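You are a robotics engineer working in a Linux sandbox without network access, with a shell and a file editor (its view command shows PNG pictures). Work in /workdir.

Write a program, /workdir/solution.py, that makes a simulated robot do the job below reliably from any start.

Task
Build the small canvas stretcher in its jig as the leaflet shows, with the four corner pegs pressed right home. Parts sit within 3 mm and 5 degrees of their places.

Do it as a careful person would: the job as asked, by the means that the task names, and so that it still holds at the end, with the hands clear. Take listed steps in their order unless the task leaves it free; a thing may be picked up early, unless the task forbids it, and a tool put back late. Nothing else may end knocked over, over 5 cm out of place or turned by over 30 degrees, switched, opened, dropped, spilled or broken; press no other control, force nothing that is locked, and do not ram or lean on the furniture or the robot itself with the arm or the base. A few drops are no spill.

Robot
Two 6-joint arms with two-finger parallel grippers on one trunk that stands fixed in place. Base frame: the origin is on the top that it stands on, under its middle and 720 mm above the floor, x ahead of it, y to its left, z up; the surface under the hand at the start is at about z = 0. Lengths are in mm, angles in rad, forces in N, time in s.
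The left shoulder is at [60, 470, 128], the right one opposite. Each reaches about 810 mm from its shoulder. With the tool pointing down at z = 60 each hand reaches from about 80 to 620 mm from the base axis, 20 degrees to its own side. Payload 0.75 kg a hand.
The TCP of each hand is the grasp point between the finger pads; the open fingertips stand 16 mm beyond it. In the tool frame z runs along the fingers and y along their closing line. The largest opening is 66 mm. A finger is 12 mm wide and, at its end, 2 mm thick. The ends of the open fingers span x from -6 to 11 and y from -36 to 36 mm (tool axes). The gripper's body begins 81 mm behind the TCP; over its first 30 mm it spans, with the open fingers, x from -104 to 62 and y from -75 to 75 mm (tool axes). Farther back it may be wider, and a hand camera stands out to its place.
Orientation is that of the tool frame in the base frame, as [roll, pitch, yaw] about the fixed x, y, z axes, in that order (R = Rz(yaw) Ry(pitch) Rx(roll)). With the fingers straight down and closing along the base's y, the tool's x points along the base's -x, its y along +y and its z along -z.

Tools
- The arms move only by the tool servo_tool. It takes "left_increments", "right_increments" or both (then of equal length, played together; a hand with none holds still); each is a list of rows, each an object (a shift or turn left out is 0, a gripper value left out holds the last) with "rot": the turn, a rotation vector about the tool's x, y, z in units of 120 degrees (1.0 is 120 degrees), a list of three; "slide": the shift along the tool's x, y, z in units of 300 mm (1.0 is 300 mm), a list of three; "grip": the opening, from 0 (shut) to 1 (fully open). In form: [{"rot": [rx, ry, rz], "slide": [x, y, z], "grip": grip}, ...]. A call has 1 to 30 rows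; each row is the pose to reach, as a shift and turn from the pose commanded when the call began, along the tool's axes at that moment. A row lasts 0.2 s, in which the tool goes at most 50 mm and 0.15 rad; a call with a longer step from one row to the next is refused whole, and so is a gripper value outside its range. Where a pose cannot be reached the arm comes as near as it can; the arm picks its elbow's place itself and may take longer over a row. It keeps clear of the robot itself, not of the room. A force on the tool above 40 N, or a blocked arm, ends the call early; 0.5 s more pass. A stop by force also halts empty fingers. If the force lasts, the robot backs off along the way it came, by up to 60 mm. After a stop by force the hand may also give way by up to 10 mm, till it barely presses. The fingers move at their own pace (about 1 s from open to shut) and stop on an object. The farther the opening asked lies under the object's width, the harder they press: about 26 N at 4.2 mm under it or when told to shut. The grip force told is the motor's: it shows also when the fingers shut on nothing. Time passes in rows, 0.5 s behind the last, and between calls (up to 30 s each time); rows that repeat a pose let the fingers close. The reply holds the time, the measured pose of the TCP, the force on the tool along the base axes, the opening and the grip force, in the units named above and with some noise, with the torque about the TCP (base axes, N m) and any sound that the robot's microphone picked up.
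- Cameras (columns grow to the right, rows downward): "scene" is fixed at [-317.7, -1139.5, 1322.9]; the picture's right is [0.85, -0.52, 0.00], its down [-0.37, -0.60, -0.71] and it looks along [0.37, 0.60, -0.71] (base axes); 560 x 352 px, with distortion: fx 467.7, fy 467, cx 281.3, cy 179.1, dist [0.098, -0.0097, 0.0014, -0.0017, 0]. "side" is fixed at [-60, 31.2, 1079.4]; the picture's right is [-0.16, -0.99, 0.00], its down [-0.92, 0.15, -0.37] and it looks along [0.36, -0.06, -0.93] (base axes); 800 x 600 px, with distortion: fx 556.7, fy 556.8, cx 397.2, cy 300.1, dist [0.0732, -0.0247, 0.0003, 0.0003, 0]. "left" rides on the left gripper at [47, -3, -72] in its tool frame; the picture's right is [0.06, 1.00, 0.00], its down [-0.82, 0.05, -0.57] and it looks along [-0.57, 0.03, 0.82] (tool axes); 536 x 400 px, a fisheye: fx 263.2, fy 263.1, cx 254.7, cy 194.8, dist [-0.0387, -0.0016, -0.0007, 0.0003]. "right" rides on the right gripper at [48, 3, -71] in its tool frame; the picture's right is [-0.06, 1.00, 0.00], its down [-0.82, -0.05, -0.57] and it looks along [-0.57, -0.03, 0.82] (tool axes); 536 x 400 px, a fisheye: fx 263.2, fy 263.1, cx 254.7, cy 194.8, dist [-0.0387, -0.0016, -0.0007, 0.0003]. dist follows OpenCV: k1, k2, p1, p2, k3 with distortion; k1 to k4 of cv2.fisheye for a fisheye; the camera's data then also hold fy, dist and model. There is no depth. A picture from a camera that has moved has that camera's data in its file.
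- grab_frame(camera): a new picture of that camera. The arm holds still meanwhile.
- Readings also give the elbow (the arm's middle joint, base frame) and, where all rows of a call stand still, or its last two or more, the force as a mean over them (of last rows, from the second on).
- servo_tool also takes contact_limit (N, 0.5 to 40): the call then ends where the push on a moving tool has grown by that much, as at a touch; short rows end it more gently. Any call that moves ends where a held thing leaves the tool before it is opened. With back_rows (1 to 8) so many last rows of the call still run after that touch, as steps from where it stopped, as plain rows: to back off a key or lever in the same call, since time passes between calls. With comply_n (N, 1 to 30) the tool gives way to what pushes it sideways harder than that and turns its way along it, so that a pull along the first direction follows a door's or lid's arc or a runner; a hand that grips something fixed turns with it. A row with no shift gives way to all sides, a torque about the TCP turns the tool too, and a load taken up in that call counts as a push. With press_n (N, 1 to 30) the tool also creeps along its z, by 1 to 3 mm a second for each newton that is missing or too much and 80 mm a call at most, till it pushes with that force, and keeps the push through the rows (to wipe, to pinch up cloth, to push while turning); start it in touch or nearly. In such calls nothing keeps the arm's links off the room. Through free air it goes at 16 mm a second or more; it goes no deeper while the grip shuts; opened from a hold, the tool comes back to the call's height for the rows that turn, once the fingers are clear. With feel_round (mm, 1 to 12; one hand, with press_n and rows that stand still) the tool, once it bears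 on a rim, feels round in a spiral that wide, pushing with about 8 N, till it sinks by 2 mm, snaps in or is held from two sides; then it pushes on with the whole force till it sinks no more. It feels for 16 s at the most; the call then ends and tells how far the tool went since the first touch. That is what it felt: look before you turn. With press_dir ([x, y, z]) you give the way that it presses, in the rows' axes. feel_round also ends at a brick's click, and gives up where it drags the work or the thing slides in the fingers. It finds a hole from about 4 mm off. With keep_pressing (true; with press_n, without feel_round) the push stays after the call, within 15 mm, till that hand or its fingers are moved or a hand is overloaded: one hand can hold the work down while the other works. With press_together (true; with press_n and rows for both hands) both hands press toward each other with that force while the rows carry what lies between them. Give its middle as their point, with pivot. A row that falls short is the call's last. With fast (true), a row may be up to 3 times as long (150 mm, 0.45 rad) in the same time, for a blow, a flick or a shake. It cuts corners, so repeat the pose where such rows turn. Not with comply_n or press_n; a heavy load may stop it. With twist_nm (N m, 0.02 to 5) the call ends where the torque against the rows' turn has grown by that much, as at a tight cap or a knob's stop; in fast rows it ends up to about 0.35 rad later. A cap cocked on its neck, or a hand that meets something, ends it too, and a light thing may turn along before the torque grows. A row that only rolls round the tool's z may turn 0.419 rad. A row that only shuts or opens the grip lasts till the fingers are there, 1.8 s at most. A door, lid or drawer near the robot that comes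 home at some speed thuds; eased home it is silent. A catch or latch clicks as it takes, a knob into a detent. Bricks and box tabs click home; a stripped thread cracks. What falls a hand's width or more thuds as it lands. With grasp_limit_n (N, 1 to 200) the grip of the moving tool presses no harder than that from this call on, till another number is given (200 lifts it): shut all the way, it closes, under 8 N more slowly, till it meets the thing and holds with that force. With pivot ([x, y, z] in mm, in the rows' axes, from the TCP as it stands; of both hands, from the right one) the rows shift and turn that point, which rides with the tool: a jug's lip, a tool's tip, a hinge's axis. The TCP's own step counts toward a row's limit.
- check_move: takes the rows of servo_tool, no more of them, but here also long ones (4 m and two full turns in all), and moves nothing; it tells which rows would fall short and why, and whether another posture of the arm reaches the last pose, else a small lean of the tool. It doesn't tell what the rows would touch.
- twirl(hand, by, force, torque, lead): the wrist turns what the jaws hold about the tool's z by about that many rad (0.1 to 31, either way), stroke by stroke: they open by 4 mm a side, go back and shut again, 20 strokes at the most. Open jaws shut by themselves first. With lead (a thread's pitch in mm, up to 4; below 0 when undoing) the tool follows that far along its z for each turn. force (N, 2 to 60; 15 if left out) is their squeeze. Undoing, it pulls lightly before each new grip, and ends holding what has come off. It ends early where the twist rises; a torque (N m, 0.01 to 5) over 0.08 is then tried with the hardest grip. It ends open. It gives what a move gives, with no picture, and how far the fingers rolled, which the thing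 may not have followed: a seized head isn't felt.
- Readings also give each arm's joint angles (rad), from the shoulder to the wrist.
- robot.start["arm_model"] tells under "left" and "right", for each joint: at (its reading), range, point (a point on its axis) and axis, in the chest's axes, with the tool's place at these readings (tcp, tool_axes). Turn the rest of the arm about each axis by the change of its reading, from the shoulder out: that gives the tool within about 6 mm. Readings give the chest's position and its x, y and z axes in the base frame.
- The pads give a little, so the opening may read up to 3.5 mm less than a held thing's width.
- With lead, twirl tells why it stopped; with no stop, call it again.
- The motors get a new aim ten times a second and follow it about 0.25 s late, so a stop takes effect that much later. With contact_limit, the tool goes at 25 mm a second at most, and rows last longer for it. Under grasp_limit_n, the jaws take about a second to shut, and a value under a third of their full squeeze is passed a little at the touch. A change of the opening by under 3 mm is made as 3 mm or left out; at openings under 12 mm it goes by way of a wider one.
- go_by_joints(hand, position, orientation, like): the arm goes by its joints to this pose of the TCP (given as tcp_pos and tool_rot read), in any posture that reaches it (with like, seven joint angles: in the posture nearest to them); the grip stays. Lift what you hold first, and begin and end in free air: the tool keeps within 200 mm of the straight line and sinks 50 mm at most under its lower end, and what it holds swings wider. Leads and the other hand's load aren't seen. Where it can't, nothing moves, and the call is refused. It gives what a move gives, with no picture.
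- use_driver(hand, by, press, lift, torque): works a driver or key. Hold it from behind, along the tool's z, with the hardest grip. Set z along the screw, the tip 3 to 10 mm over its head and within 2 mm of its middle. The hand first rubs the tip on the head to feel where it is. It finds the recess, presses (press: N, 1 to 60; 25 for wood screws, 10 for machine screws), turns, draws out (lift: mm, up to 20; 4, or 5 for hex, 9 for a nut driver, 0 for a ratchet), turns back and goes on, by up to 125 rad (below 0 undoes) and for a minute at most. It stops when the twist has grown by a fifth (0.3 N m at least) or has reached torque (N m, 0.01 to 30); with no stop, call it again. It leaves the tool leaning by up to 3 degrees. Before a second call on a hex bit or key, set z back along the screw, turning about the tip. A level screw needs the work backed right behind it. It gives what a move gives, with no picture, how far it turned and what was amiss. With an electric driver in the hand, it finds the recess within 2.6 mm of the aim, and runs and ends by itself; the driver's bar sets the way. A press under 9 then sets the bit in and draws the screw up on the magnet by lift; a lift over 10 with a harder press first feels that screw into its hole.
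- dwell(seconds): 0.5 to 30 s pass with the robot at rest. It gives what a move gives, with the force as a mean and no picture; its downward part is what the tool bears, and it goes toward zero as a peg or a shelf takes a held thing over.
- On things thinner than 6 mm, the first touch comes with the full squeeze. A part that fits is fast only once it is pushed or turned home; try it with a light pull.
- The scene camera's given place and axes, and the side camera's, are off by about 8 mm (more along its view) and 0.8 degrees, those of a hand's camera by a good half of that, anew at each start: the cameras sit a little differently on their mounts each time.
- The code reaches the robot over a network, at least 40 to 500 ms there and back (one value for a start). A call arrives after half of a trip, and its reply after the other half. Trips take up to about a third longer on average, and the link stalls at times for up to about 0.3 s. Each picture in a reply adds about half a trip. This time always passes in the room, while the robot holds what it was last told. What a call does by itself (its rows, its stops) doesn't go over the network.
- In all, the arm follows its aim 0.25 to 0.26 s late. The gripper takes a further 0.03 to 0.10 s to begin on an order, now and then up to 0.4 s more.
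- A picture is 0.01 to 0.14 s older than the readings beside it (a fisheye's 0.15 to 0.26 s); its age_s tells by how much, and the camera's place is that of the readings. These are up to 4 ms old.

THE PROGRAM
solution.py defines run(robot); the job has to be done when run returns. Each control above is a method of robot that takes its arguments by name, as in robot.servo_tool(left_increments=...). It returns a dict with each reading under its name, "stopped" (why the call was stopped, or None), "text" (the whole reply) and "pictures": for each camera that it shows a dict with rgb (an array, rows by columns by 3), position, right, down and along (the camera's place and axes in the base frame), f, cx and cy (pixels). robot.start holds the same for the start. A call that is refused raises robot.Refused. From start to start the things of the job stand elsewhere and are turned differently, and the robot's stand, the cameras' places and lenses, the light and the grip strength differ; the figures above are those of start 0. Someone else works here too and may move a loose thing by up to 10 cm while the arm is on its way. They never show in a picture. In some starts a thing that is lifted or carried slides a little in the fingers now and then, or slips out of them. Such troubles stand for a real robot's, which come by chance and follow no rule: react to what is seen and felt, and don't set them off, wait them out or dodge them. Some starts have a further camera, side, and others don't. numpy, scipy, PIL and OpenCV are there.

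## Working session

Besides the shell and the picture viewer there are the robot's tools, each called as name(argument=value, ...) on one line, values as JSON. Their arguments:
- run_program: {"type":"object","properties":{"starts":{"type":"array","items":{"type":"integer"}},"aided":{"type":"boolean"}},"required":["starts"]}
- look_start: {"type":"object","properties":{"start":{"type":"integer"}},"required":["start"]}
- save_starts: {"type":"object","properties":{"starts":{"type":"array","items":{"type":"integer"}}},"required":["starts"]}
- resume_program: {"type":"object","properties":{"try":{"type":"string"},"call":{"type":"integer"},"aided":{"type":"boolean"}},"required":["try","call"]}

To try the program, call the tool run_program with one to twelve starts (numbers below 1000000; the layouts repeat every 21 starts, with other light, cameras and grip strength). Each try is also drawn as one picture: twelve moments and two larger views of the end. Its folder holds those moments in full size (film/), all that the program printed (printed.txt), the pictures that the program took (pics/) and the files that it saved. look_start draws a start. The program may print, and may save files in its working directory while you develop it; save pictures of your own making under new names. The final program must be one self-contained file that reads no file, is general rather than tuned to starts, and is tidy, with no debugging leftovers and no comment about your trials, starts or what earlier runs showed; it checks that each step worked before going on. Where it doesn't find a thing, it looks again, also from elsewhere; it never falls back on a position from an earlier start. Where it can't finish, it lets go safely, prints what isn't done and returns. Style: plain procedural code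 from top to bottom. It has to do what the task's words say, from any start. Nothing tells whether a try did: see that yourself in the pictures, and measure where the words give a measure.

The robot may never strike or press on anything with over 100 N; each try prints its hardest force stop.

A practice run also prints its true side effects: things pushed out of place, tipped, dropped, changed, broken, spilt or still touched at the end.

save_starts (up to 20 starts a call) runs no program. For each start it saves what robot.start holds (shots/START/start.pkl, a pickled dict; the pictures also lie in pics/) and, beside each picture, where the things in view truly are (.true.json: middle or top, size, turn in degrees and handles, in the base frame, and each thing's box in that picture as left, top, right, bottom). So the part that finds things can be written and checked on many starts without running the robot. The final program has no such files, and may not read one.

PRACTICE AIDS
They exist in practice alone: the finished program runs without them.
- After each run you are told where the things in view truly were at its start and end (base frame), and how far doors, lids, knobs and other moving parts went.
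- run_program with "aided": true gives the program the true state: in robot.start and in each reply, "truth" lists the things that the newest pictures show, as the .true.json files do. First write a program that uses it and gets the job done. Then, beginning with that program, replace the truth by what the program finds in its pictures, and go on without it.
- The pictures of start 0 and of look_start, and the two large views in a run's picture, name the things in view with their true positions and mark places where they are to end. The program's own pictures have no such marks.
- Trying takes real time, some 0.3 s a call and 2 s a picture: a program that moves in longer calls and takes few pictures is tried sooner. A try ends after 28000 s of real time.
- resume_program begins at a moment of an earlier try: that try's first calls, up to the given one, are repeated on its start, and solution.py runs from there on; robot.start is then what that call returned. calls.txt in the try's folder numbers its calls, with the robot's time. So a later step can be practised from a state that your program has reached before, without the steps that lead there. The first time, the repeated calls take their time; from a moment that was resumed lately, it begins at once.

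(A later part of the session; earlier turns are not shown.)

```bash
cd /workdir; cat src/h_look.py src/i_pick.py
```

```text
# ---------------------------------------------------------------- moving about and looking

SURE = 0.6


def over_table(arm, swing, radius, z, spin=0.0, lean=0.0):
    """A tool pose at this radius from the arm's shoulder, swung (degrees) from straight ahead toward the other arm."""
    inward = -DEG if arm["hand"] == "left" else DEG
    place = SHOULDER[arm["hand"]] * (1, 1, 0) + about_z(swing * inward) @ (radius, 0, z)
    return pose(place, downward((swing + spin) * inward, lean * DEG))


def load_of(arm):
    return (arm["load"]["kind"], arm["grip"]) if arm["load"] else None


def is_holding(arm):
    return arm["width"] - 4 < arm["opening"] < arm["width"] + 2.5


def check_hold(arm):
    if not is_holding(arm):
        raise Setback("the part is not in the fingers")


def make_room(robot, scene, arm):
    for other in scene["arms"]:
        if other is not arm and not other["parked"]:
            park(robot, scene, other)


def travel(robot, scene, arm, T, opening=None):
    """Take the hand through free air to this pose, after parking the other one."""
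    make_room(robot, scene, arm)
    arm["parked"] = False
    cross_over(robot, scene, arm, T, opening)


def cross_over(robot, scene, arm, T, opening):
    cloud, widest = obstacles(scene, arm["load"]), max(arm["opening"], opening or 0)
    for path in itertools.islice(plan_way(arm, joints_now(arm), joints_for(arm["hand"], T), widest, cloud, load_of(arm)), 8):
        if robot_allows(robot, arm, path):
            follow(robot, arm, path, 0.7 if arm["load"] else 0.85, opening)
            return
    raise Setback(f"no clear way for the {arm['hand']} arm")


def park(robot, scene, arm):
    cross_over(robot, scene, arm, over_table(arm, 0, 270, 240), None)
    arm["parked"] = True


def take_view(robot, arm):
    view = make_view(robot.grab_frame(camera=arm["hand"])["pictures"][arm["hand"]])
    view.update(read=arm["read"], opening=arm["opening"])
    return place_view(arm, view)


def place_view(arm, view):
    """Give a view its camera's pose, as far as the arm is known by now."""
    mark_room(view, arm["mount"], view["opening"])
    view.update(camera=tool_pose(arm["hand"], view["read"] + arm["offset"]) @ arm["mount"],
                spread=camera_spread(arm, view["read"], arm["doubt"]))
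    return view


def get_bearings(robot, scene, arm):
    """Find where the arm's camera sits, where the jig is, and how far off the arm's joints read."""
    for swing, radius, spin in ((58, 400, 0), (45, 400, 10), (70, 380, -10), (58, 330, 0), (50, 410, 60), (66, 400, -60)):
        travel(robot, scene, arm, over_table(arm, swing, radius, 250, spin, -10), 28)
        narrow = take_view(robot, arm)
        set_fingers(robot, arm, FULL_OPENING)
        view = take_view(robot, arm)
        arm["mount"] = fit_mount(arm["drawn_mount"], [narrow, view])
        found = search_jig(place_view(arm, view), view["camera"])
        if found:
            break
    else:
        raise Setback("the jig was not found")
    note_sight(arm, view, found[1], found[0], found[2])
    jig = dict(kind="jig", pose=calibrate([arm], found[0]), seated=True)
    side = 1 if arm["hand"] == "left" else -1
    for x, y, z, heading, lean in ((50, 110, 125, -147, 0), (-115, 20, 125, 23, 0), (-15, 20, 115, -60, 22)):
        T = pose(carry(jig["pose"], (x, y * side, z)), downward(heading * side * DEG, lean * DEG))
        while strain(arm, T) > 1.5:
            T[:2, 3] += 15 * unit(SHOULDER[arm["hand"]][:2] - T[:2, 3])
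        travel(robot, scene, arm, T)
        settle(robot, arm, T)
        view = take_view(robot, arm)
        camera, _, shares, weight = fit_view(view, view["camera"], view["spread"], [jig], {0: None}, (12, 12, 8, 5, 3, 2))
        LOG("bearing", arm["hand"], shares, view=view)
        if shares[0][1] > 0.7:
            note_sight(arm, view, camera, jig["pose"], weight)
            jig["pose"] = calibrate([arm], jig["pose"])
    return jig


def survey_views(robot, scene, arm, jig, round_number):
    """Pictures of an arm's side of the table; each later round takes them from somewhere else."""
    chance, views, cloud = np.random.default_rng(round_number), [], obstacles(scene)
    far = jig[0, 3] + 80
    stands = [(58, 390, 250, 0, -12), (95, 220, 250, 0, -15), (42, 290, 240, 0, -15), (5, 250, 250, 0, -15), (22, far, 230, 0, -10)]
    for stand in stands:
        for _ in range(30):
            T = over_table(arm, *(stand + min(round_number, 1) * chance.uniform((-14, -50, -70, -60, -5), (14, 70, 0, 60, 15))))
            if strain(arm, T) < 2 and clearance(T, FULL_OPENING, cloud) > 30:
                travel(robot, scene, arm, T, FULL_OPENING)
                views.append(take_view(robot, arm))
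                break
    return views


def set_up(robot, scene):
    """Learn both arms, the jig and the room, and find the parts."""
    arms, views = scene["arms"], []
    for arm in arms[::-1]:
        jig = get_bearings(robot, scene, arm)
        scene["room"] = room_points(jig["pose"], jig["pose"][:3, 3] + (LEAFLET_GAP, 40, 0))
        views += [(arm, view) for view in survey_views(robot, scene, arm, jig["pose"], 0)]
    jig["pose"] = calibrate(arms, jig["pose"])
    views = [place_view(arm, view) for arm, view in views]
    leaflet = find_leaflet(views, jig["pose"])
    for view in views:
        blank_leaflet(view, leaflet)
    things = [jig] + find_timber(views, [jig], [14])
    scene.update(things=things + find_pegs(views, things, [0], []), leaflet=leaflet, room=room_points(jig["pose"], leaflet))
    LOG("found", [(t["kind"], t["pose"][:3, 3].round()) for t in scene["things"]], leaflet, [a["offset"] / DEG for a in arms])


def close_views(robot, scene, spot):
    """Two pictures from near a spot, by the arm that gets there best."""
    chance, cloud, views = np.random.default_rng(len(scene["lost"]) + 100 * scene["rounds"]), obstacles(scene), []
    stands = [pose((*chance.normal(spot[:2], 30), 150), downward(chance.uniform(-np.pi, np.pi), chance.uniform(-0.5, 0.5))) for _ in range(100)]
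    stands = np.array([T for T in stands if clearance(T, FULL_OPENING, cloud) > 25]).reshape(-1, 4, 4)
    arm = min(scene["arms"], key=lambda arm: np.minimum(reach_cost(arm, stands), 3).sum())
    for T in stands[reach_cost(arm, stands) < 2.5][:2]:
        travel(robot, scene, arm, T, FULL_OPENING)
        views.append(take_view(robot, arm))
    return views


def anchor(view, fixed):
    """Put right the camera's pose in a view that shows the jig."""
    camera, _, shares, weight = fit_view(view, view["camera"], view["spread"], fixed, dict.fromkeys(range(len(fixed))), (10, 6, 3, 2))
    if shares[0][0] > 60 and shares[0][1] > 0.6:
        view.update(camera=camera, spread=np.linalg.inv(np.linalg.inv(view["spread"]) + weight) + np.diag(CAMERA_PLAY ** 2))


def likely_spots(scene, lost):
    """Guesses (score, thing) at where a part may be that was let go: right under where it was, or in a seat near that."""
    kind, (x, y, _), heights = lost["kind"], lost["pose"][:3, 3], height_map(scene["things"])
    guesses = [(0.8, dict(kind=kind, pose=raised(place, 4 * (kind == "peg")), perched=True))
               for place in open_places(scene, kind) if np.hypot(*(place[:2, 3] - (x, y))) < 40]
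    if kind == "peg":
        return guesses + [(0.75, dict(kind=kind, pose=flat(x, y, max(height_at(heights, np.array([x, y])), 0) + 18)))]
    return guesses + [(0.75, come_to_rest(kind, x, y, yaw_of(lost["pose"]), heights))]


def take_stock(robot, scene):
    """Look over the table anew: forget what is no longer in its place, and find what is missing."""
    things, jig = scene["things"], scene["things"][0]
    sought = {thing["kind"]: thing for thing in scene["lost"] if thing["kind"] in short_of(things) and thing["kind"] != "block"}
    views = [view for thing in sought.values() for view in close_views(robot, scene, thing["pose"][:3, 3])]
    views += [view for arm in scene["arms"] for view in survey_views(robot, scene, arm, jig["pose"], scene["rounds"])]
    for view in views:
        anchor(view, [thing for thing in things if thing.get("seated")])
        blank_leaflet(view, scene["leaflet"])
    for thing in things:
        if not thing.get("seated") and thing["kind"] != "peg" and best_views(thing, views) and judge(thing, things, views) < 0.55:
            for moved in things:
                if moved is thing or (moved["kind"] == "peg" and distance_to(thing, moved["pose"][:3, 3]) < 8):
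                    forget(scene, moved)
    before = len(scene["things"])
    scene["things"] += accept([guess for thing in sought.values() for guess in likely_spots(scene, thing)], views, scene["things"])
    scene["things"] += find_timber(views, scene["things"], [14, 28, 42])
    scene["things"] += find_pegs(views, scene["things"], [0, 12, 30], scene["lost"])
    LOG("stock", [(t["kind"], t["pose"][:3, 3].round()) for t in sought.values()], "->", [(t["kind"], t["pose"][:3, 3].round()) for t in scene["things"][before:]])
    scene["rounds"] = scene["rounds"] + 1 if short_of(scene["things"]) else 0


def grip_spread(arm, grip):
    """The covariance of a load's pose: it may have shifted along the fingers' faces and swung between them."""
    own = (1.5, 0.5, 0.7, 0.01, 0.015, 0.01) if arm["load"]["kind"] == "peg" else (3, 0.7, 2, 0.025, 0.06, 0.025)
    axes = block_diag(grip[:3, :3], grip[:3, :3])
    return axes.T @ np.diag(own) ** 2 @ axes


def sureness(thing, shares, held=False):
    """One figure for how well a thing fits a picture, lengthwise and crosswise; the glossy pegs are let off lightly.

    A held thing of which little can be seen has the benefit of the doubt; a resting one must show itself.
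    """
    count, share, crosswise = shares
    sure = share + 0.15 if thing["kind"] == "peg" else min(share, crosswise + 0.15)
    return (count * sure + 4 * 0.8) / (count + 4) if held else sure * (count >= (28 if is_lying(thing) else 5))


def observe(scene, arm, view, thing, spread, reaches):
    """Fit a thing, loose or in the hand, with the jig and what is seated in it as landmarks, and say how surely.

    If the picture bears them out, puts right the thing's pose and the hand's.
    """
    if thing is arm["load"]:
        thing["pose"] = view["camera"] @ inverse(arm["mount"]) @ arm["grip"]
    things, spreads = [thing] + neighbours(scene["things"], thing), {0: spread}
    for number, other in enumerate(things):
        if number and other.get("seated"):
            spreads[number] = None if other["kind"] == "jig" else resting_spread(other, 0.4, 0.003)
        elif number and distance_to(other, thing["pose"][:3, 3]) < 70:
            spreads[number] = resting_spread(other, 3, 0.03)
    camera, poses, shares, _ = fit_view(view, view["camera"], view["spread"], things, spreads, reaches, 0 if thing is arm["load"] else None)
    LOG("observe", thing["kind"], " ".join("%s:%d/%.2f/%.2f" % (things[n]["kind"][:2], *s) for n, s in shares.items() if s[0] > 20 or n == 0), "cam", step_of(inverse(view["camera"]) @ camera) * D6, "thing", step_of(inverse(thing["pose"]) @ poses[0]) * D6, view=view)
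    sure = sureness(thing, shares[0], thing is arm["load"])
    if sure >= SURE:
        tool, thing["sighted"] = camera @ inverse(arm["mount"]), True
        arm["local"] = joints_for(arm["hand"], tool) - view["read"] - arm["offset"]
        for number in spreads:
            if things[number].get("seated"):
                things[number]["seen"] = poses[number]
            elif not number or sureness(things[number], shares[number]) >= SURE:
                things[number]["pose"] = poses[number]
        if thing is arm["load"]:
            arm["grip"] = inverse(tool) @ thing["pose"]
    return sure


def search_grip(scene, arm, view):
    """The load's pose in the tool that fits the picture best, of many ways it may have slid and swung; the old one in doubt."""
    thing, tool, fits = arm["load"], tool_now(arm), []
    axis = np.eye(3)[2 if thing["kind"] == "peg" else 0]
    for swing, slide in itertools.product((0, 8, -8, 16, -16, 26, -26, 38, -38, 52, -52, 68, -68, 85, -85), (0, 7, -7, 16, -16)):
        grip = pose(PAD, about_y(swing * DEG)) @ pose(-PAD) @ arm["taken"] @ pose(slide * axis)
        things = [dict(thing, pose=tool @ grip)] + neighbours(scene["things"], thing)
        _, poses, shares, _ = fit_view(view, tool @ arm["mount"], view["spread"], things, {0: grip_spread(arm, grip)}, (8, 5, 3, 2), 0)
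        score = 0.5 + (sureness(thing, shares[0], True) - 0.5) * shares[0][0] / (shares[0][0] + 12)
        fits.append((score - 0.1 * bool(fits) - np.sqrt(abs(swing)) / 60 - abs(slide) / 120, inverse(tool) @ poses[0]))
    LOG("LOAD SEARCH", fits[0][0], max(fit[0] for fit in fits), step_of(inverse(arm["taken"]) @ max(fits, key=lambda fit: fit[0])[1]) * D6)
    return max(fits, key=lambda fit: fit[0])[1]


def look_at_load(robot, scene, arm):
    """See how the load sits in the fingers, even if it has slid or swung in them, and where the hand is."""
    check_hold(arm)
    view, thing = take_view(robot, arm), arm["load"]
    arm["grip"] = arm["taken"]
    if observe(scene, arm, view, thing, grip_spread(arm, arm["grip"]), (8, 5, 3, 2)) < 0.72:
        arm["grip"] = arm["taken"] = search_grip(scene, arm, view)
        if observe(scene, arm, view, thing, grip_spread(arm, arm["grip"]), (8, 5, 3, 2)) < SURE:
            raise Setback(f"the {NAME[thing['kind']]} is not seen in the fingers")


def look_at_resting(robot, scene, arm, thing, doubt):
    """Whether a thing rests within about so many millimetres of where it is thought to be; puts its pose right."""
    spread = resting_spread(thing, doubt, (0.03 if is_lying(thing) else 0.01) * doubt)
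    return observe(scene, arm, take_view(robot, arm), thing, spread, (14, 10, 6, 3, 2)) >= SURE


# ---------------------------------------------------------------- taking a part and setting it down

def radius_of(arm):
    return np.linalg.norm(tool_now(arm)[:2, 3] - SHOULDER[arm["hand"]][:2])


def dip(robot, arm, depth):
    """Lower the tool by the shoulder alone: friction holds the other joints just as they are."""
    aims = np.tile(arm["aim"], (int(depth / 2) + 4, 1))
    aims[:, 1] = resting_aim(arm)[1] + DRAG[1] + np.minimum(np.arange(len(aims)) * 2, depth) / radius_of(arm)
    play(robot, arm, aims)


def load_miss(arm, goal):
    """How far the load is from a goal: its shift and turn along the base's axes."""
    T = tool_now(arm) @ arm["grip"]
    return np.r_[T[:3, 3] - goal[:3, 3], turn_of(T[:3, :3] @ goal[:3, :3].T)]


def way_out(scene, arm, T):
    """The least level shift of the tool that takes its load from under the rim of the arm's base."""
    axis, load = SHOULDER[arm["hand"]][:2], dict(kind=arm["load"]["kind"], pose=T @ arm["grip"])
    cloud = obstacles(scene, arm["load"])
    cloud = cloud[np.linalg.norm(cloud[:, :2] - axis, axis=1) > 110]
    for length, heading in itertools.product(range(0, 70, 8), np.arange(24) * np.pi / 12):
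        shift = about_z(heading) @ (length, 0, 0)
        if (np.linalg.norm((hull_points(load) + shift)[:, :2] - axis, axis=1).min() > 130
                and (not length or clearance(pose(shift) @ T, arm["opening"], cloud, load_of(arm)) > 3)):
            return shift
    return np.zeros(3)


def pick(robot, scene, move):
    """From over a part: look at it, take it and lift it."""
    thing, arm = move["thing"], move["arm"]
    relative = inverse(thing["pose"]) @ move["pick"]
    if not look_at_resting(robot, scene, arm, thing, 4):
        forget(scene, thing)
        raise Setback(f"a {NAME[thing['kind']]} is not where it was")
    target = thing["pose"] @ relative
    go_straight(robot, arm, raised(target, 24), 0.4, move["opening"])
    settle(robot, arm, raised(target, 24), 2)
    go_straight(robot, arm, target, 0.2)
    LOG("at grasp", tool_now(arm)[:3, 3] - target[:3, 3], arm["force"])
    depth = tool_now(arm)[2, 3] - target[2, 3] + 3.5 * is_lying(thing)  # round a lying peg the fingertips rest on the table
    if depth > 0.8:
        dip(robot, arm, depth)
    if tool_now(arm)[2, 3] > target[2, 3] + 4:
        raise Setback(f"the fingers do not get down round the {NAME[thing['kind']]}")
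    arm.update(width=move["width"], mishaps=0)
    set_fingers(robot, arm, 0)
    LOG("closed", tool_now(arm)[:3, 3] - target[:3, 3], arm["force"], arm["opening"])
    check_hold(arm)
    arm["grip"] = arm["taken"] = grip_after(thing, tool_now(arm), move["width"])
    arm["load"] = thing
    shift = way_out(scene, arm, raised(target, 8))
    if shift.any():
        LOG("WAY OUT", shift)
        go_straight(robot, arm, raised(target, 8), 0.1)
        target = pose(shift) @ target
        go_straight(robot, arm, raised(target, 8), 0.15)
    go_straight(robot, arm, raised(target, 25), 0.15)
    go_straight(robot, arm, above(scene, arm, target, 95))
    LOG("lifted", arm["force"], arm["opening"])
    look_at_load(robot, scene, arm)


def carry_over(robot, scene, arm, goal, entry):
    """Carry the load to high over its goal, and see that it can still be put there; gives the opening for letting go."""
    travel(robot, scene, arm, above(scene, arm, goal @ inverse(arm["grip"]), entry + 60))
    look_at_load(robot, scene, arm)
    put, cloud = goal @ inverse(arm["grip"]), obstacles(scene, arm["load"])
    if clearance(put, arm["width"] + 2, cloud) < 0 or strain(arm, put) == np.inf:
        raise Setback(f"the {NAME[arm['load']['kind']]} has shifted too far in the fingers")
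    return (opening_for(put, arm["width"], cloud) or [arm["width"] + 5])[0]


def let_go(robot, scene, arm, opening):
    """Stop pushing, open the fingers and draw the hand up clear."""
    play(robot, arm, [resting_aim(arm)] * 2)
    set_fingers(robot, arm, opening)
    arm["load"] = None
    start = tool_now(arm)
    go_straight(robot, arm, raised(start, 25), 0.2)
    go_straight(robot, arm, raised(start, HOVER))
    set_fingers(robot, arm, widest(scene, tool_now(arm), opening))


def touch_down(robot, arm, goal):
    """Lower the load until what is under it holds the hand up."""
    for _ in range(8):
        height = load_miss(arm, goal)[2]
        depth = np.clip(height + 4, 4, 14)
        dip(robot, arm, depth)
        LOG("set down", load_miss(arm, goal) * D6, arm["force"])
        if load_miss(arm, goal)[2] > height - depth + 2.5:
            break


def set_down(robot, scene, arm, goal):
    """Rest the load at a stopover."""
    thing = arm["load"]
    leaving = carry_over(robot, scene, arm, goal, 10)
    for height in (25, 9):
        go_straight(robot, arm, raised(goal, height) @ inverse(arm["grip"]), 0.3)
        settle(robot, arm, raised(goal, height) @ inverse(arm["grip"]))
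        look_at_load(robot, scene, arm)
    touch_down(robot, arm, goal)
    thing.update(pose=pose(load_miss(arm, goal)[:3] * (1, 1, 0)) @ goal, perched=False)
    let_go(robot, scene, arm, leaving)
    if not look_at_resting(robot, scene, arm, thing, 3):
        forget(scene, thing)
        raise Setback(f"the {NAME[thing['kind']]} did not stay where it was put")


def lay_aside(robot, scene, arm):
    """Put the load on a free spot of the table by feel alone."""
    thing = arm["load"]
    cloud = obstacles(scene, thing)
    plan = planner_for(thing, [arm], cloud)
    spots = [T for lying in (True, False) for _, T in stopovers(scene, thing, cloud, lying)]
    move = next(filter(None, (plan([T], 63 * DEG) for T in spots)), None)
    goal = move["goal"] if move else tool_now(arm) @ arm["grip"]
    if move:
        travel(robot, scene, arm, above(scene, arm, move["put"], 70))
        go_straight(robot, arm, raised(move["put"], 25), 0.2)
    touch_down(robot, arm, goal if move else raised(goal, -goal[2, 3]))
    thing["pose"] = tool_now(arm) @ arm["grip"]
    forget(scene, thing)
    let_go(robot, scene, arm, arm["width"] + 12)
```

```bash
cd /workdir; cat src/j_seat.py src/k_job.py devhead.py w/r.py
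```

```text
# ---------------------------------------------------------------- seating a part

# How high over its seat a part first meets what guides it, and how far from its middle.
ENTRY = dict(long=17.5, short=17.5, cross=18, peg=18, brace=16)
SPAN = dict(long=100, short=80, cross=80, peg=0, brace=42)
BEARERS = dict(peg=("short",), brace=("long", "short"))
# Where a part that does not sink is tried next: millimetres along the camera's heading, which a picture tells least well.
SEEK = (0, 1.5, -1.5, 3, -3)
# A wiggle of all joints but the shoulder, row by row, in dead bands.
WIGGLE = DEAD_BAND * np.sin(np.arange(22)[:, None] * (1.1, 0, 1.1, 1.1, 1.1, 1.7) + np.pi / 2 * np.array((0, 0, 1, 0, 1, 0)))


def as_seen(scene, kind, place):
    """A peg's or a brace's place, moved along with the bars under it as the last picture showed them."""
    spot = place[:3, 3]
    shifts = [carry(bar["seen"] @ inverse(bar["pose"]), spot) - spot for bar in scene["things"]
              if bar["kind"] in BEARERS.get(kind, ()) and bar.get("seated") and distance_to(bar, spot) < 20]
    return pose(np.mean(shifts, 0)) @ place if shifts else place


def line_up(robot, scene, arm, place):
    """Hold the load just over its seat, so that a dip of the shoulder takes it in; gives the seat as it was seen."""
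    kind = arm["load"]["kind"]
    for step in range(10):
        goal = as_seen(scene, kind, place)
        entering = raised(goal, ENTRY[kind]) @ inverse(arm["grip"])
        mouth = pose((*goal[:2, 3], 46 if kind == "brace" else 30))
        miss = step_of(inverse(mouth) @ tool_now(arm) @ inverse(entering) @ mouth)
        slopes = joint_slopes(arm["hand"], joints_now(arm), inverse(entering) @ mouth)
        after_dip = np.eye(6) - np.outer(slopes[:, 1] / slopes[2, 1], np.eye(6)[2])
        left = after_dip @ miss
        aside = np.linalg.norm(left[[0, 1, 5]] * (1, 1, SPAN[kind]))
        LOG("line up", step, left * D6, "height", miss[2], "goal", goal[:3, 3] - place[:3, 3])
        if aside > 3.5 or np.linalg.norm(left[3:5]) > 1.3 * DEG or not 1 < miss[2] < 30:
            q = joints_for(arm["hand"], entering) - np.eye(6)[1] * (9 if 1 < miss[2] < 30 else 18) / radius_of(arm)
            go_straight(robot, arm, tool_pose(arm["hand"], q), 0.3)
            settle(robot, arm, tool_pose(arm["hand"], q))
        elif miss[2] > 13:
            dip(robot, arm, miss[2] - 7)
        elif aside > (0.65 if kind in ("peg", "brace") else 0.9) + 0.07 * step and step < 8:
            trim = np.linalg.solve((after_dip @ slopes)[[0, 1, 5], 3:], -0.8 * left[[0, 1, 5]])
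            shake(robot, arm, arm["aim"] + np.r_[0, 0, 0, trim], DEAD_BAND * (0, 0, 0, 1, 1, 1))
        else:
            return goal
        look_at_load(robot, scene, arm)
    raise Setback(f"the {NAME[kind]} could not be lined up")


def work_in(robot, arm, goal):
    """Dip the load into its guides, then wiggle it down to its seat; where it stays up, ease off and try beside that."""
    kind = arm["load"]["kind"]
    dip(robot, arm, load_miss(arm, goal)[2] - ENTRY[kind] + 5 + 6 * (kind == "peg"))
    LOG("poke", load_miss(arm, goal) * D6, arm["force"])
    heading, shift, before, stalls = unit(tool_now(arm)[:3, 0] * (1, 1, 0)), np.zeros(3), np.inf, 0
    while (miss := load_miss(arm, goal))[2] > 1.2:
        stalled, before = miss[2] > before - 1.5, min(before, miss[2])
        if stalled and stalls == len(SEEK):
            break
        if stalled:
            shift, stalls = SEEK[stalls] * heading + 0.5 * (shift - miss[:3]) * (1, 1, 0), stalls + 1
        q = joints_for(arm["hand"], pose(shift) @ raised(goal, max(miss[2] - 5, 0)) @ inverse(arm["grip"]))
        pushing = aim_for(arm, q) + lead_for(arm, q, 2.5) + 0.6 * DEAD_BAND * np.eye(6)[1]
        easing = pushing - stalled * np.eye(6)[1] * (2 * DEAD_BAND[1] + 5 / radius_of(arm))
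        play(robot, arm, [*(np.linspace(easing, pushing, len(WIGGLE)) + (1.25 + 0.3 * stalled) * WIGGLE), pushing, pushing])
        LOG("wiggle", stalls, load_miss(arm, goal) * D6, arm["force"])


def put_in(robot, scene, arm, place):
    """Put the load into its place in the jig and let go of it."""
    thing = arm["load"]
    kind = thing["kind"]
    for _ in range(3):
        leaving = carry_over(robot, scene, arm, place, ENTRY[kind])
        goal = line_up(robot, scene, arm, place)
        work_in(robot, arm, raised(goal, 6 * (kind == "peg")))
        if kind == "peg" and load_miss(arm, goal)[2] < 10:
            thing["pose"] = raised(place, max(load_miss(arm, goal)[2], 5))
        else:
            look_at_load(robot, scene, arm)
        LOG("in?", step_of(inverse(place) @ thing["pose"]) * D6)
        if lies_in(thing, place):
            let_go(robot, scene, arm, leaving)
            return
        go_straight(robot, arm, raised(tool_now(arm), 45), 0.2)
    raise Setback(f"the {NAME[kind]} does not go in")


def look_at_seat(robot, scene, arm, thing, place):
    """Whether a part that is no longer held is seen in its place."""
    spread = np.diag([0.8, 0.8, 1.2, 0.06, 0.06, 0.01] if thing["kind"] == "peg" else [2, 2, 2, 0.02, 0.02, 0.02]) ** 2
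    sure = observe(scene, arm, take_view(robot, arm), thing, spread, (10, 7, 5, 3, 2))
    LOG("seated?", step_of(inverse(place) @ thing["pose"]) * D6)
    return sure >= SURE and lies_in(thing, place)


def press_home(robot, arm, peg, place):
    """Press a peg down with the shut fingertips, rocking it if it is cocked in its hole, and note how far it went."""
    top, T = carry(peg["pose"], (0, 0, 18 * np.sign(peg["pose"][2, 2]))), tool_now(arm)
    T[:3, 3] += np.r_[top[:2], place[2, 3] + 18] - carry(T, (2.5 - np.clip(20 * T[2, 0], -4, 4), 0, 16))
    proud = top[2] - place[2, 3] - 18
    go_straight(robot, arm, raised(T, proud + 9), 0.3, 0)
    settle(robot, arm, raised(T, proud + 9), 1.5)
    dip(robot, arm, tool_now(arm)[2, 3] - T[2, 3] - proud + 3)
    LOG("touch", tool_now(arm)[:3, 3] - T[:3, 3], arm["force"])
    q = joints_for(arm["hand"], T)
    pushing, rocking, resting = (aim_for(arm, q) + lead_for(arm, q, force) for force in (26, 15, 4))
    play(robot, arm, [*np.linspace(arm["aim"], pushing, 14), pushing, pushing, pushing])
    if tool_now(arm)[2, 3] > T[2, 3] + 2.5:
        LOG("rock", tool_now(arm)[:3, 3] - T[:3, 3], arm["force"])
        play(robot, arm, [*np.linspace(pushing, resting, 5), *(np.linspace(resting, rocking, len(WIGGLE)) + 2 * WIGGLE)])
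        LOG("rocked", tool_now(arm)[:3, 3] - T[:3, 3], arm["force"])
        play(robot, arm, [*(np.linspace(rocking, pushing, len(WIGGLE)) + np.linspace(2, 0, len(WIGGLE))[:, None] * WIGGLE), pushing, pushing])
    peg["pose"] = raised(place, max(tool_now(arm)[2, 3] - T[2, 3], 0))
    LOG("press", tool_now(arm)[:3, 3] - T[:3, 3], arm["force"])
    play(robot, arm, np.linspace(arm["aim"], resting, 5))
    go_straight(robot, arm, raised(T, proud + 10), 0.2)
    go_straight(robot, arm, raised(T, 32), 0.3)
    set_fingers(robot, arm, FULL_OPENING)


def make_sure(robot, scene, arm, thing, place):
    """See that a part has stayed in its place. Press a peg home, and once more unless it was heard to snap in."""
    seated = look_at_seat(robot, scene, arm, thing, place)
    for _ in range(2 * (thing["kind"] == "peg")):
        press_home(robot, arm, thing, place)
        seated = look_at_seat(robot, scene, arm, thing, place) and thing["pose"][2, 3] < place[2, 3] + 2
        if seated and arm["snapped"]:
            break
    if not seated:
        forget(scene, thing)
        raise Setback(f"the {NAME[thing['kind']]} did not stay in its seat")
    thing.update(pose=place, seen=place, seated=True, perched=False)


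# ---------------------------------------------------------------- the job

ORDER = ("long", "short", "cross", "peg", "brace")
PATIENCE = 30


def vetted_move(robot, scene, kind):
    """The best next move whose poses pass the robot's own check."""
    for _ in range(40):
        move = next_move(scene, kind)
        arm = move["arm"]
        make_room(robot, scene, arm)
        poses = [move["put"]] if arm["load"] else [move["pick"], move["put"]]
        barred = [(T, 20) for T in poses if not robot_reaches(robot, arm, T)]
        if not barred:
            return move
        arm["failed"] += barred
    raise Setback(f"no {NAME[kind]} is within reach")


def make_move(robot, scene, kind):
    """Take a part and seat it, or put it at a stopover. A pose at which that goes wrong stays in disfavour."""
    move = vetted_move(robot, scene, kind)
    arm, thing = move["arm"], move["thing"]
    LOG("MOVE", thing["kind"], arm["hand"], thing["pose"][:3, 3], move["goal"][:3, 3], move["seating"], LEAN(move["pick"]), LEAN(move["put"]), move["cost"])
    arm["snapped"] = False
    if not arm["load"]:
        arm["failed"].append((move["pick"], 1.5))
        hover = raised(move["pick"], HOVER)
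        travel(robot, scene, arm, hover, widest(scene, hover, move["opening"]))
        settle(robot, arm, hover)
        if not (move["seating"] and lies_in(thing, move["goal"])):
            pick(robot, scene, move)
        arm["failed"].pop()
    arm["failed"].append((move["put"], 1.5))
    if move["seating"]:
        if arm["load"]:
            put_in(robot, scene, arm, move["goal"])
        make_sure(robot, scene, arm, thing, move["goal"])
    else:
        set_down(robot, scene, arm, move["goal"])
    arm["failed"].pop()
    SAVE(scene)


def back_off(robot, scene, arm, keep):
    """After a setback, get a hand up into free air. It keeps its load if it may and if that has given little trouble."""
    with contextlib.suppress(Setback):
        if not (arm["load"] and is_holding(arm)):
            set_fingers(robot, arm, arm["opening"] + 8)
        height = tool_now(arm)[2, 3]
        if height < 130:
            go_straight(robot, arm, above(scene, arm, tool_now(arm), 70, np.clip(80 - height, 0, HOVER)), 0.2)
    renew_aim(robot, arm)
    if arm["load"]:
        arm["load"]["pose"] = tool_now(arm) @ arm["grip"]
        arm["mishaps"] += 1
        if not is_holding(arm):
            forget(scene, arm["load"])
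            arm["load"] = None
        elif arm["mishaps"] > 3 or not keep:
            lay_aside(robot, scene, arm)


def build(robot, scene):
    """Go on with the job from wherever it stands."""
    if not scene["things"]:
        set_up(robot, scene)
    elif not any(arm["load"] for arm in scene["arms"]):
        take_stock(robot, scene)
    while short_of(scene["things"]) and scene["rounds"] < 2 and not any(arm["load"] for arm in scene["arms"]):
        take_stock(robot, scene)
    SAVE(scene)
    for kind in ORDER:
        while open_places(scene, kind):
            make_move(robot, scene, kind)


def run(robot):
    arms = [make_arm(robot, hand) for hand in HANDS]
    trunk = np.concatenate([column((0, 0), 52, 0, 55), column((-20, 0), 50, 55, 500)])
    scene = dict(arms=arms, things=[], lost=[], rounds=0, room=trunk)
    for attempt in range(PATIENCE):
        try:
            for arm in arms:
                back_off(robot, scene, arm, True)
            build(robot, scene)
            break
        except (Setback, robot.Refused) as trouble:
            print(f"Setback: {trouble}")
            LOG("SETBACK", trouble)
            SAVE(scene)
    for arm in arms:
        try:
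            back_off(robot, scene, arm, False)
            park(robot, scene, arm)
        except (Setback, robot.Refused) as trouble:
            print(f"The {arm['hand']} hand could not be parked: {trouble}")
    undone = [f"{count} x {NAME[kind]}" for kind in ORDER
              if (count := COUNT[kind] - sum(thing["kind"] == kind and "seated" in thing for thing in scene["things"]))]
    print("Not done: " + ", ".join(undone) if undone else "The stretcher is built.")
    LOG("END", undone)
import pickle,time,sys,base64,traceback
np.set_printoptions(linewidth=250,suppress=True,precision=2)
D6=np.array([1,1,1,57.3,57.3,57.3]); DEV=dict(n=0,t=0,calls=0,f=None)
def LOG(*a,view=None):
    if DEV['f'] is None: DEV['f']=open('log.txt','w')
    tag=''
    if view is not None:
        DEV['n']+=1; tag=' #%d'%DEV['n']; s=2
        m=cv2.resize(view['rgb'][...,::-1].astype(np.uint8),None,fx=s,fy=s,interpolation=cv2.INTER_CUBIC); E=view.get('fit')
        for p,ok in zip(E['pixel'],E['fitting']) if E else (): cv2.circle(m,tuple(np.round((p+0.5)*s-0.5).astype(int).tolist()),1,(0,255,0) if ok else (0,0,255),-1)
        cv2.imwrite('v%03d.jpg'%DEV['n'],m,[cv2.IMWRITE_JPEG_QUALITY,88])
    DEV['f'].write('%d %.0f '%(DEV['calls'],DEV['t'])+' '.join(('%.2f'%x if isinstance(x,float) else str(x)) for x in a).replace('array','').replace('np.float64','')+tag+'\n'); DEV['f'].flush()
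class Spy:
    def __init__(s,r): s.r=r; s.start=r.start; s.Refused=r.Refused
    def __getattr__(s,n):
        def f(**k):
            DEV['calls']+=1; r=getattr(s.r,n)(**k); DEV['t']=r.get('time_s',DEV['t']); DEV['last']=r
            if r.get('stopped'): LOG('STOPPED',n,r['stopped'])
            for line in r.get('text','').split('\n'):
                if 'sound' in line or 'heard' in line or 'microphone' in line: LOG('SOUND',line[:150])
            return r
        return f
def SAVE(scene): pickle.dump((DEV['calls'],scene),open('s%d.pkl'%DEV['calls'],'wb'))
LEAN=lambda T:int(np.degrees(np.arccos(-T[2,2]*.99999)))
_run=run
def run(robot):
    try: _run(Spy(robot))
    except Exception: LOG('CRASH',traceback.format_exc())
def run(robot):
    robot=Spy(robot); scene=RESUME(); arms=scene['arms']
    if 'leaflet' not in scene:
        jig=scene['things'][0]['pose']; scene['leaflet']=np.array([jig[0,3]+161,scene['room'][:1116,1].mean(),0])
    try:
        for attempt in range(TRIES):
            try:
                if attempt or AFTER_SETBACK:
                    for arm in arms: back_off(robot,scene,arm,True)
                    if not any(arm['load'] for arm in arms): take_stock(robot,scene)
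                for kind in KINDS:
                    while open_places(scene,kind): make_move(robot,scene,kind)
                break
            except (Setback, robot.Refused) as trouble:
                print(f"Setback: {trouble}"); LOG("SETBACK", trouble); SAVE(scene)
    except Exception: LOG('CRASH',traceback.format_exc())
```

```bash
cd /workdir; cat src/f_find.py
```

```text
# ---------------------------------------------------------------- finding the parts

COUNT = dict(long=2, short=2, cross=1, brace=4, block=1, peg=4)
HALF = dict(jig=(137.5, 167.5), long=(150, 15), short=(120, 15), cross=(120, 15), brace=(75.6, 12), block=(75, 18))
LEAFLET_GAP, LEAFLET_SLOPE = 161.0, 0.725
MAP_CORNER, MAP_SIZE, MAP_CELL = np.array([-100.0, -720.0]), (420, 680), 2.0


def is_lying(thing):
    return thing["kind"] == "peg" and abs(thing["pose"][2, 2]) < 0.7


def lying_peg(x, y, heading, floor=0.0):
    return pose((x, y, floor + 5), about_z(heading) @ about_y(np.pi / 2))


def resting_spread(thing, shift, spin):
    """The covariance of a resting thing's pose: it may be shifted and turned, and tilted if it is perched on others."""
    axes = block_diag(thing["pose"][:3, :3], thing["pose"][:3, :3])
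    upright = (2, 0.04, 0.04) if thing.get("perched") else (0.2, 0.002, 0.002)
    return axes.T @ np.diag([shift, shift, *upright, spin]) ** 2 @ axes


def on_table(jig, points):
    """Whether places lie on the open table: short of its edges, the wall and the leaflet."""
    x, y = points[..., 0] - jig[0, 3], points[..., 1] - jig[1, 3]
    return (x > -400) & (x < 350) & (y > -535) & (y < 560) & ((x < 195) | (np.abs(y) > 180))


def height_map(things, without=()):
    """The height of these things' tops over the map, but for those of some paints."""
    heights = np.full(MAP_SIZE, -1, np.float32)
    tops = [carry(thing["pose"], np.c_[corners, np.full(len(corners), z1)]) for thing in things if not is_lying(thing)
            for corners, _, z1, paint in KIT[thing["kind"]]["prisms"] if paint not in without]
    for top in sorted(tops, key=lambda top: top[0, 2]):
        cv2.fillPoly(heights, [np.int32(np.round((top[:, :2] - MAP_CORNER) / MAP_CELL)[:, ::-1])], top[:, 2].mean())
    return heights


def height_at(heights, points):
    cells = np.clip(np.int32(np.round((points[..., :2] - MAP_CORNER) / MAP_CELL)), 0, np.subtract(MAP_SIZE, 1))
    return heights[cells[..., 0], cells[..., 1]]


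def table_map(views, jig, z, known, see_through=(PLATE,)):
    """Shade and hue from above at height z, over those of the bare table; not a number where unseen or hidden."""
    grid = np.stack(np.meshgrid(*[np.arange(n) * MAP_CELL for n in MAP_SIZE], [z], indexing="ij"), -1)[:, :, 0]
    grid[..., :2] += MAP_CORNER
    table = on_table(jig, grid)
    bare = table & (np.abs(carry(inverse(jig), grid)[..., :2]) > HALF["jig"]).any(2)
    total, weights = np.zeros((*MAP_SIZE, 2)), np.zeros(MAP_SIZE)
    heights = cv2.dilate(height_map(known, see_through), np.ones((3, 3)))
    for view in views:
        tint, clear = seen_from_above(view, view["camera"], "tint", grid)
        away = grid - view["camera"][:3, 3]
        steep = -away[..., 2] / np.linalg.norm(away, axis=2)
        clear &= table & (steep > 0.45)
        for level in range(0, 48, 6):
            passing = grid[..., :2] + away[..., :2] * ((level - z) / away[..., 2:])
            clear &= height_at(heights, passing) < level - 0.5
        if (clear & bare).sum() < 500:
            continue
        tint, plain = tint[..., :2], np.float32(clear & bare)
        level = np.percentile(tint[plain > 0], 35, axis=0)
        for allowed in ((1.5, 0.2), (0.45, 0.2)):
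            chosen = np.float32(plain * (np.abs(tint - level) < allowed).all(2))
            sums = np.dstack([tint * chosen[..., None], chosen])
            sums = cv2.resize(cv2.GaussianBlur(cv2.resize(sums, None, fx=0.25, fy=0.25, interpolation=cv2.INTER_AREA), (0, 0), 5), MAP_SIZE[::-1])
            level = (sums[..., :2] + 1e-3 * level) / (sums[..., 2:] + 1e-3)
        headroom = np.clip(-level[..., :1], 0.2, 1)
        weight = clear * steep ** 8 * (300 / np.linalg.norm(away, axis=2) * headroom[..., 0]) ** 2
        total, weights = total + (tint - level) / headroom * weight[..., None], weights + weight
    return total / np.where(weights > 0, weights, np.nan)[..., None]


def pattern_for(kind):
    """Groups of places on a part that must look like it, and groups round it and in its holes that must not."""
    def line(a, b, count):
        return np.linspace(a, b, count)

    if kind == "peg":
        return ([line((a * 2, b * 2), (a * 13, b * 2), 3) for a in (-1, 1) for b in (-1, 1)],
                [line((-12, b * 10), (12, b * 10), 4) for b in (-1, 1)] + [line((a * 24, -2), (a * 24, 2), 2) for a in (-1, 1)])
    (length, width), mitre = HALF[kind], kind == "brace"
    inside = [line((a * 8, b * (width - 5)), (a * (length - 5 - mitre * (15 + 7 * b)), b * (width - 5)), 6)
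              for a in (-1, 1) for b in (-1, 1)]
    outside = [line((-0.6 * length, b * (width + 5)), (0.6 * length, b * (width + 5)), 8) for b in (-1, 1)]
    outside += [line((a * (length + 7 - 3 * mitre), -7), (a * (length + 7 - 17 * mitre), 7), 3) for a in (-1, 1)]
    if kind == "cross":
        return inside + [np.array([(-105.0, 0), (105, 0)])], outside
    return inside, outside + [np.array([bore[:2] for bore in KIT[kind]["bores"]], float)]


def match_pattern(looks, kind, count):
    """The best places (score, x, y, yaw) for a kind of part in a map of how much each cell looks like it."""
    inside, outside = pattern_for(kind)
    padded = np.nan_to_num(np.pad(looks.astype(np.float32), 90, constant_values=np.nan), nan=0.25 if kind == "peg" else 0.45)
    cells = np.argwhere(padded > 0.55)
    index, values = cells @ (padded.shape[1], 1), padded.ravel()
    best, angles = np.full(len(cells), -1.0), np.zeros(len(cells))
    for yaw in np.arange(0, 360 if kind == "brace" else 180, 10 if kind == "peg" else 3) * DEG:
        alive, levels = np.arange(len(cells)), []
        for number, group in enumerate(inside + outside):
            steps = np.round(group @ about_z(yaw)[:2, :2].T / MAP_CELL).astype(int) @ (padded.shape[1], 1)
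            level = values[index[alive, None] + steps].mean(1)
            keep = level > 0.4 if number < len(inside) else np.ones(len(alive), bool)
            alive, levels = alive[keep], [earlier[keep] for earlier in levels] + [level[keep]]
        high, low = np.array(levels[:len(inside)]), np.array(levels[len(inside):])
        score = (high.min(0) + high.mean(0) - low.max(0) - low.mean(0)) / 2
        better = score > best[alive]
        best[alive[better]], angles[alive[better]] = score[better], yaw
    places, found = (cells - 90) * MAP_CELL + MAP_CORNER, []
    while len(found) < count and len(best) and best.max() > 0.25:
        k = best.argmax()
        found.append((best[k], *places[k], angles[k]))
        best[(np.abs((places - places[k]) @ about_z(angles[k])[:2, :2]) < HALF.get(kind, (22, 10))).all(1)] = -1
    return found


def hull_points(thing):
    """Points all over a thing, no more than some millimetres apart."""
    return carry(thing["pose"], KIT[thing["kind"]]["points"][::3])


def distance_to(thing, points):
    """How far points are outside a thing (a little less than that near its corners); below 0 inside it."""
    points = carry(inverse(thing["pose"]), points)
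    return np.min([(points @ normals.T - offsets).max(-1) for normals, offsets, *_ in KIT[thing["kind"]]["solids"]], 0)


def best_views(thing, views):
    """The views that show enough of a thing, the best first."""
    points, ranking = hull_points(thing), []
    for number, view in enumerate(views):
        seen = carry(inverse(view["camera"]), points)
        clear = (sample(view["room"], to_pixels(view["lens"], seen)[None]) > 5).mean()
        if clear > 0.35:
            ranking.append((-clear ** 2 / np.linalg.norm(seen, axis=1).mean() ** 2, number))
    return [views[number] for _, number in sorted(ranking)]


def neighbours(things, thing):
    return [other for other in things if other is not thing and np.linalg.norm(other["pose"][:3, 3] - thing["pose"][:3, 3]) < 400]


def judge(thing, things, views):
    """Fit a supposed thing in the views that show it best; gives the share of its edges that are really there."""
    results = [(0, thing["pose"])]
    for view in best_views(thing, views)[:2]:
        _, poses, shares, _ = fit_view(view, view["camera"], view["spread"], [thing] + neighbours(things, thing),
                                       {0: resting_spread(thing, 3, 0.08)}, (8, 6, 4, 3, 2) if thing.get("perched") else (4, 3, 2))
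        results.append((shares[0][1] * (shares[0][0] >= 12), poses[0]))
        if results[-1][0] > 0.8:
            break
    share, thing["pose"] = max(results, key=lambda result: result[0])
    return share


def pegs_in_block(block, views):
    """The pegs that stand in the block: each hides some of the bright wood behind its hole."""
    holes = [bore[0] for bore in KIT["block"]["bores"]]
    shafts = np.array([[(x, 0, z) for z in np.arange(23, 42, 1.5)] for x in holes])
    wood = np.array([[(x, y, 18) for x in np.arange(-70, 71, 5) for y in (-12, 12)]])
    dark, weights = np.zeros(4), np.full(4, 1e-9)
    for view in best_views(block, views)[:3]:
        camera, poses, shares, _ = fit_view(view, view["camera"], view["spread"], [block], {0: resting_spread(block, 3, 0.03)}, (5, 3, 2))
        camera = inverse(poses[0]) @ camera
        eye = camera[:3, 3]
        behind = eye + (shafts - eye) * (eye[2] - 18) / (eye[2] - shafts[..., 2:])
        telling = ((np.abs(behind[..., :2]) < (73, 16)).all(2)
                   & (np.hypot(behind[..., :1] - holes, behind[..., 1:2]).min(2) > 8))
        shade, clear = seen_from_above(view, camera, "shade", shafts)
        bright, bright_clear = seen_from_above(view, camera, "shade", wood)
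        if shares[0][1] > 0.6 and bright_clear.any():
            weight = telling * clear / (eye @ eye) ** 2
            dark += (np.clip(np.median(bright[bright_clear]) - shade, 0, 1.2) * weight).sum(1) * 1e10
            weights += weight.sum(1) * 1e10
    LOG("standing", dark / weights, weights)
    return [dict(kind="peg", pose=block["pose"] @ pose((x, 0, 24))) for x, share in zip(holes, dark / weights) if share > 0.55]


def come_to_rest(kind, x, y, yaw, heights):
    """A bar or brace as it would lie at this spot, on whatever is under it."""
    under = np.concatenate([np.c_[np.linspace(a, b, 40) * 0.97, np.full(40, z0)] for corners, z0, _, _ in KIT[kind]["prisms"]
                            for a, b in ((corners[0], corners[1]), (corners[3], corners[2]), (corners[0], corners[2]))])
    floor = np.maximum(height_at(heights, carry(flat(x, y, 0, yaw), under)), 0) - under[:, 2]
    z, along, across = linprog((1, 0, 0), -np.c_[np.ones(len(under)), under[:, :2]], -floor,
                               bounds=[(0, None), (-0.4, 0.4), (-0.4, 0.4)]).x
    return dict(kind=kind, pose=flat(x, y, z, yaw) @ pose(axes=turn((across, -along, 0))), perched=z > 1)


def short_of(things):
    """The kinds of which the kit has more than these."""
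    return [kind for kind in COUNT if sum(thing["kind"] == kind for thing in things) < COUNT[kind]]


def accept(guesses, views, known):
    """Of guesses (score, thing), the best ones whose edges are there, that overlap nothing, and that the kit has."""
    found = []
    for score, thing in sorted(guesses, key=lambda guess: -guess[0]):
        kind, middle = thing["kind"], hull_points(thing) * 0.7 + 0.3 * hull_points(thing).mean(0)
        others = [other for other in known + found if other["kind"] == kind or not (other.get("seated") and thing.get("perched"))]
        if kind in short_of(known + found) and all(distance_to(other, middle).min() > -1 for other in others):
            share = judge(thing, known + found, views)
            LOG(kind, round(score, 2), thing["pose"][:3, 3].round(), round(share, 2))
            if (share + score > 1.35 and share > 0.3) if kind == "peg" else share > 0.62:
                found.append(thing)
    return found


def find_timber(views, known, levels):
    """The bars, the braces and the block that these views show besides the known things, at or near these heights."""
    heights, found = height_map(known), []
    for z in levels:
        kinds = [kind for kind in short_of(known + found) if kind != "peg"]
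        if kinds:
            shade, hue = table_map(views, known[0]["pose"], z, known + found).transpose(2, 0, 1)
            wood = np.clip(shade + 0.5 * hue, -0.1, 1)
            spots = [(kind, *spot) for kind in kinds for spot in match_pattern(wood, kind, COUNT[kind] + 3)]
            found += accept([(score, dict(kind=kind, pose=flat(x, y, 0, yaw))) for kind, score, x, y, yaw in spots if z < 20]
                            + [(score - 0.3, come_to_rest(kind, x, y, yaw, heights)) for kind, score, x, y, yaw in spots if len(levels) > 1],
                            views, known + found)
    return found + [peg for block in found if block["kind"] == "block" for peg in pegs_in_block(block, views)]


def favour(spot, lost):
    """A peg is likelier near where one got away, and less likely where one was looked for in vain."""
    gaps = [(np.hypot(*(peg["pose"][:2, 3] - spot)), peg.get("sighted")) for peg in lost if peg["kind"] == "peg"]
    return 0.12 * any(gap < 130 and real for gap, real in gaps) - 0.12 * sum(gap < 12 and not real for gap, real in gaps)


def find_pegs(views, known, floors, lost):
    """The pegs that lie at these heights besides the known ones."""
    heights, guesses = height_map(known), []
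    for floor in floors if "peg" in short_of(known) else ():
        see_through, lightest = ((PLATE, WOOD, CHERRY), 0.1) if floor > 20 else ((PLATE,), 0.75)
        shade, hue = table_map(views, known[0]["pose"], floor + 6, known, see_through).transpose(2, 0, 1)
        walnut = np.clip(np.minimum(hue / 0.27, (lightest - shade) / 0.5), 0, 1)
        walnut[cv2.dilate(np.uint8(np.abs(heights - floor) < 3), np.ones((13, 13))) == 0] = 0
        guesses += [(score + favour((x, y), lost), dict(kind="peg", pose=lying_peg(x, y, yaw, floor)))
                    for score, x, y, yaw in match_pattern(walnut, "peg", 16)
                    if abs(height_at(heights, np.array([x, y])) - floor) < 3
                    and min(np.hypot(*(shoulder[:2] - (x, y))) for shoulder in SHOULDER.values()) > 125]
    return accept(guesses, views, known)


def find_leaflet(views, jig):
    """The middle of the foot of the leaflet, which leans on the wall behind the jig: where its bright strip is."""
    shade = table_map(views, jig, 14, [])[..., 0]
    row, first = np.maximum(np.int32((jig[:2, 3] + (180, -290) - MAP_CORNER) / MAP_CELL), 0)
    paper = np.nan_to_num(np.clip(shade[row:row + 6, first:first + 350] * 3 - 1, -1, 1)).mean(0)
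    middle = first + np.convolve(paper, np.ones(211), "valid").argmax() + 105
    return np.array([jig[0, 3] + LEAFLET_GAP, middle * MAP_CELL + MAP_CORNER[1], 0])


def blank_leaflet(view, leaflet):
    """Count the leaflet as out of sight in a view: its drawings look like parts."""
    corners = leaflet + [(20 + LEAFLET_SLOPE * z, y, z) for y, z in ((-220, 0), (220, 0), (220, 280), (-220, 280), (-220, 0))]
    fill_outline(view["room"], view["lens"], carry(inverse(view["camera"]), corners))
```

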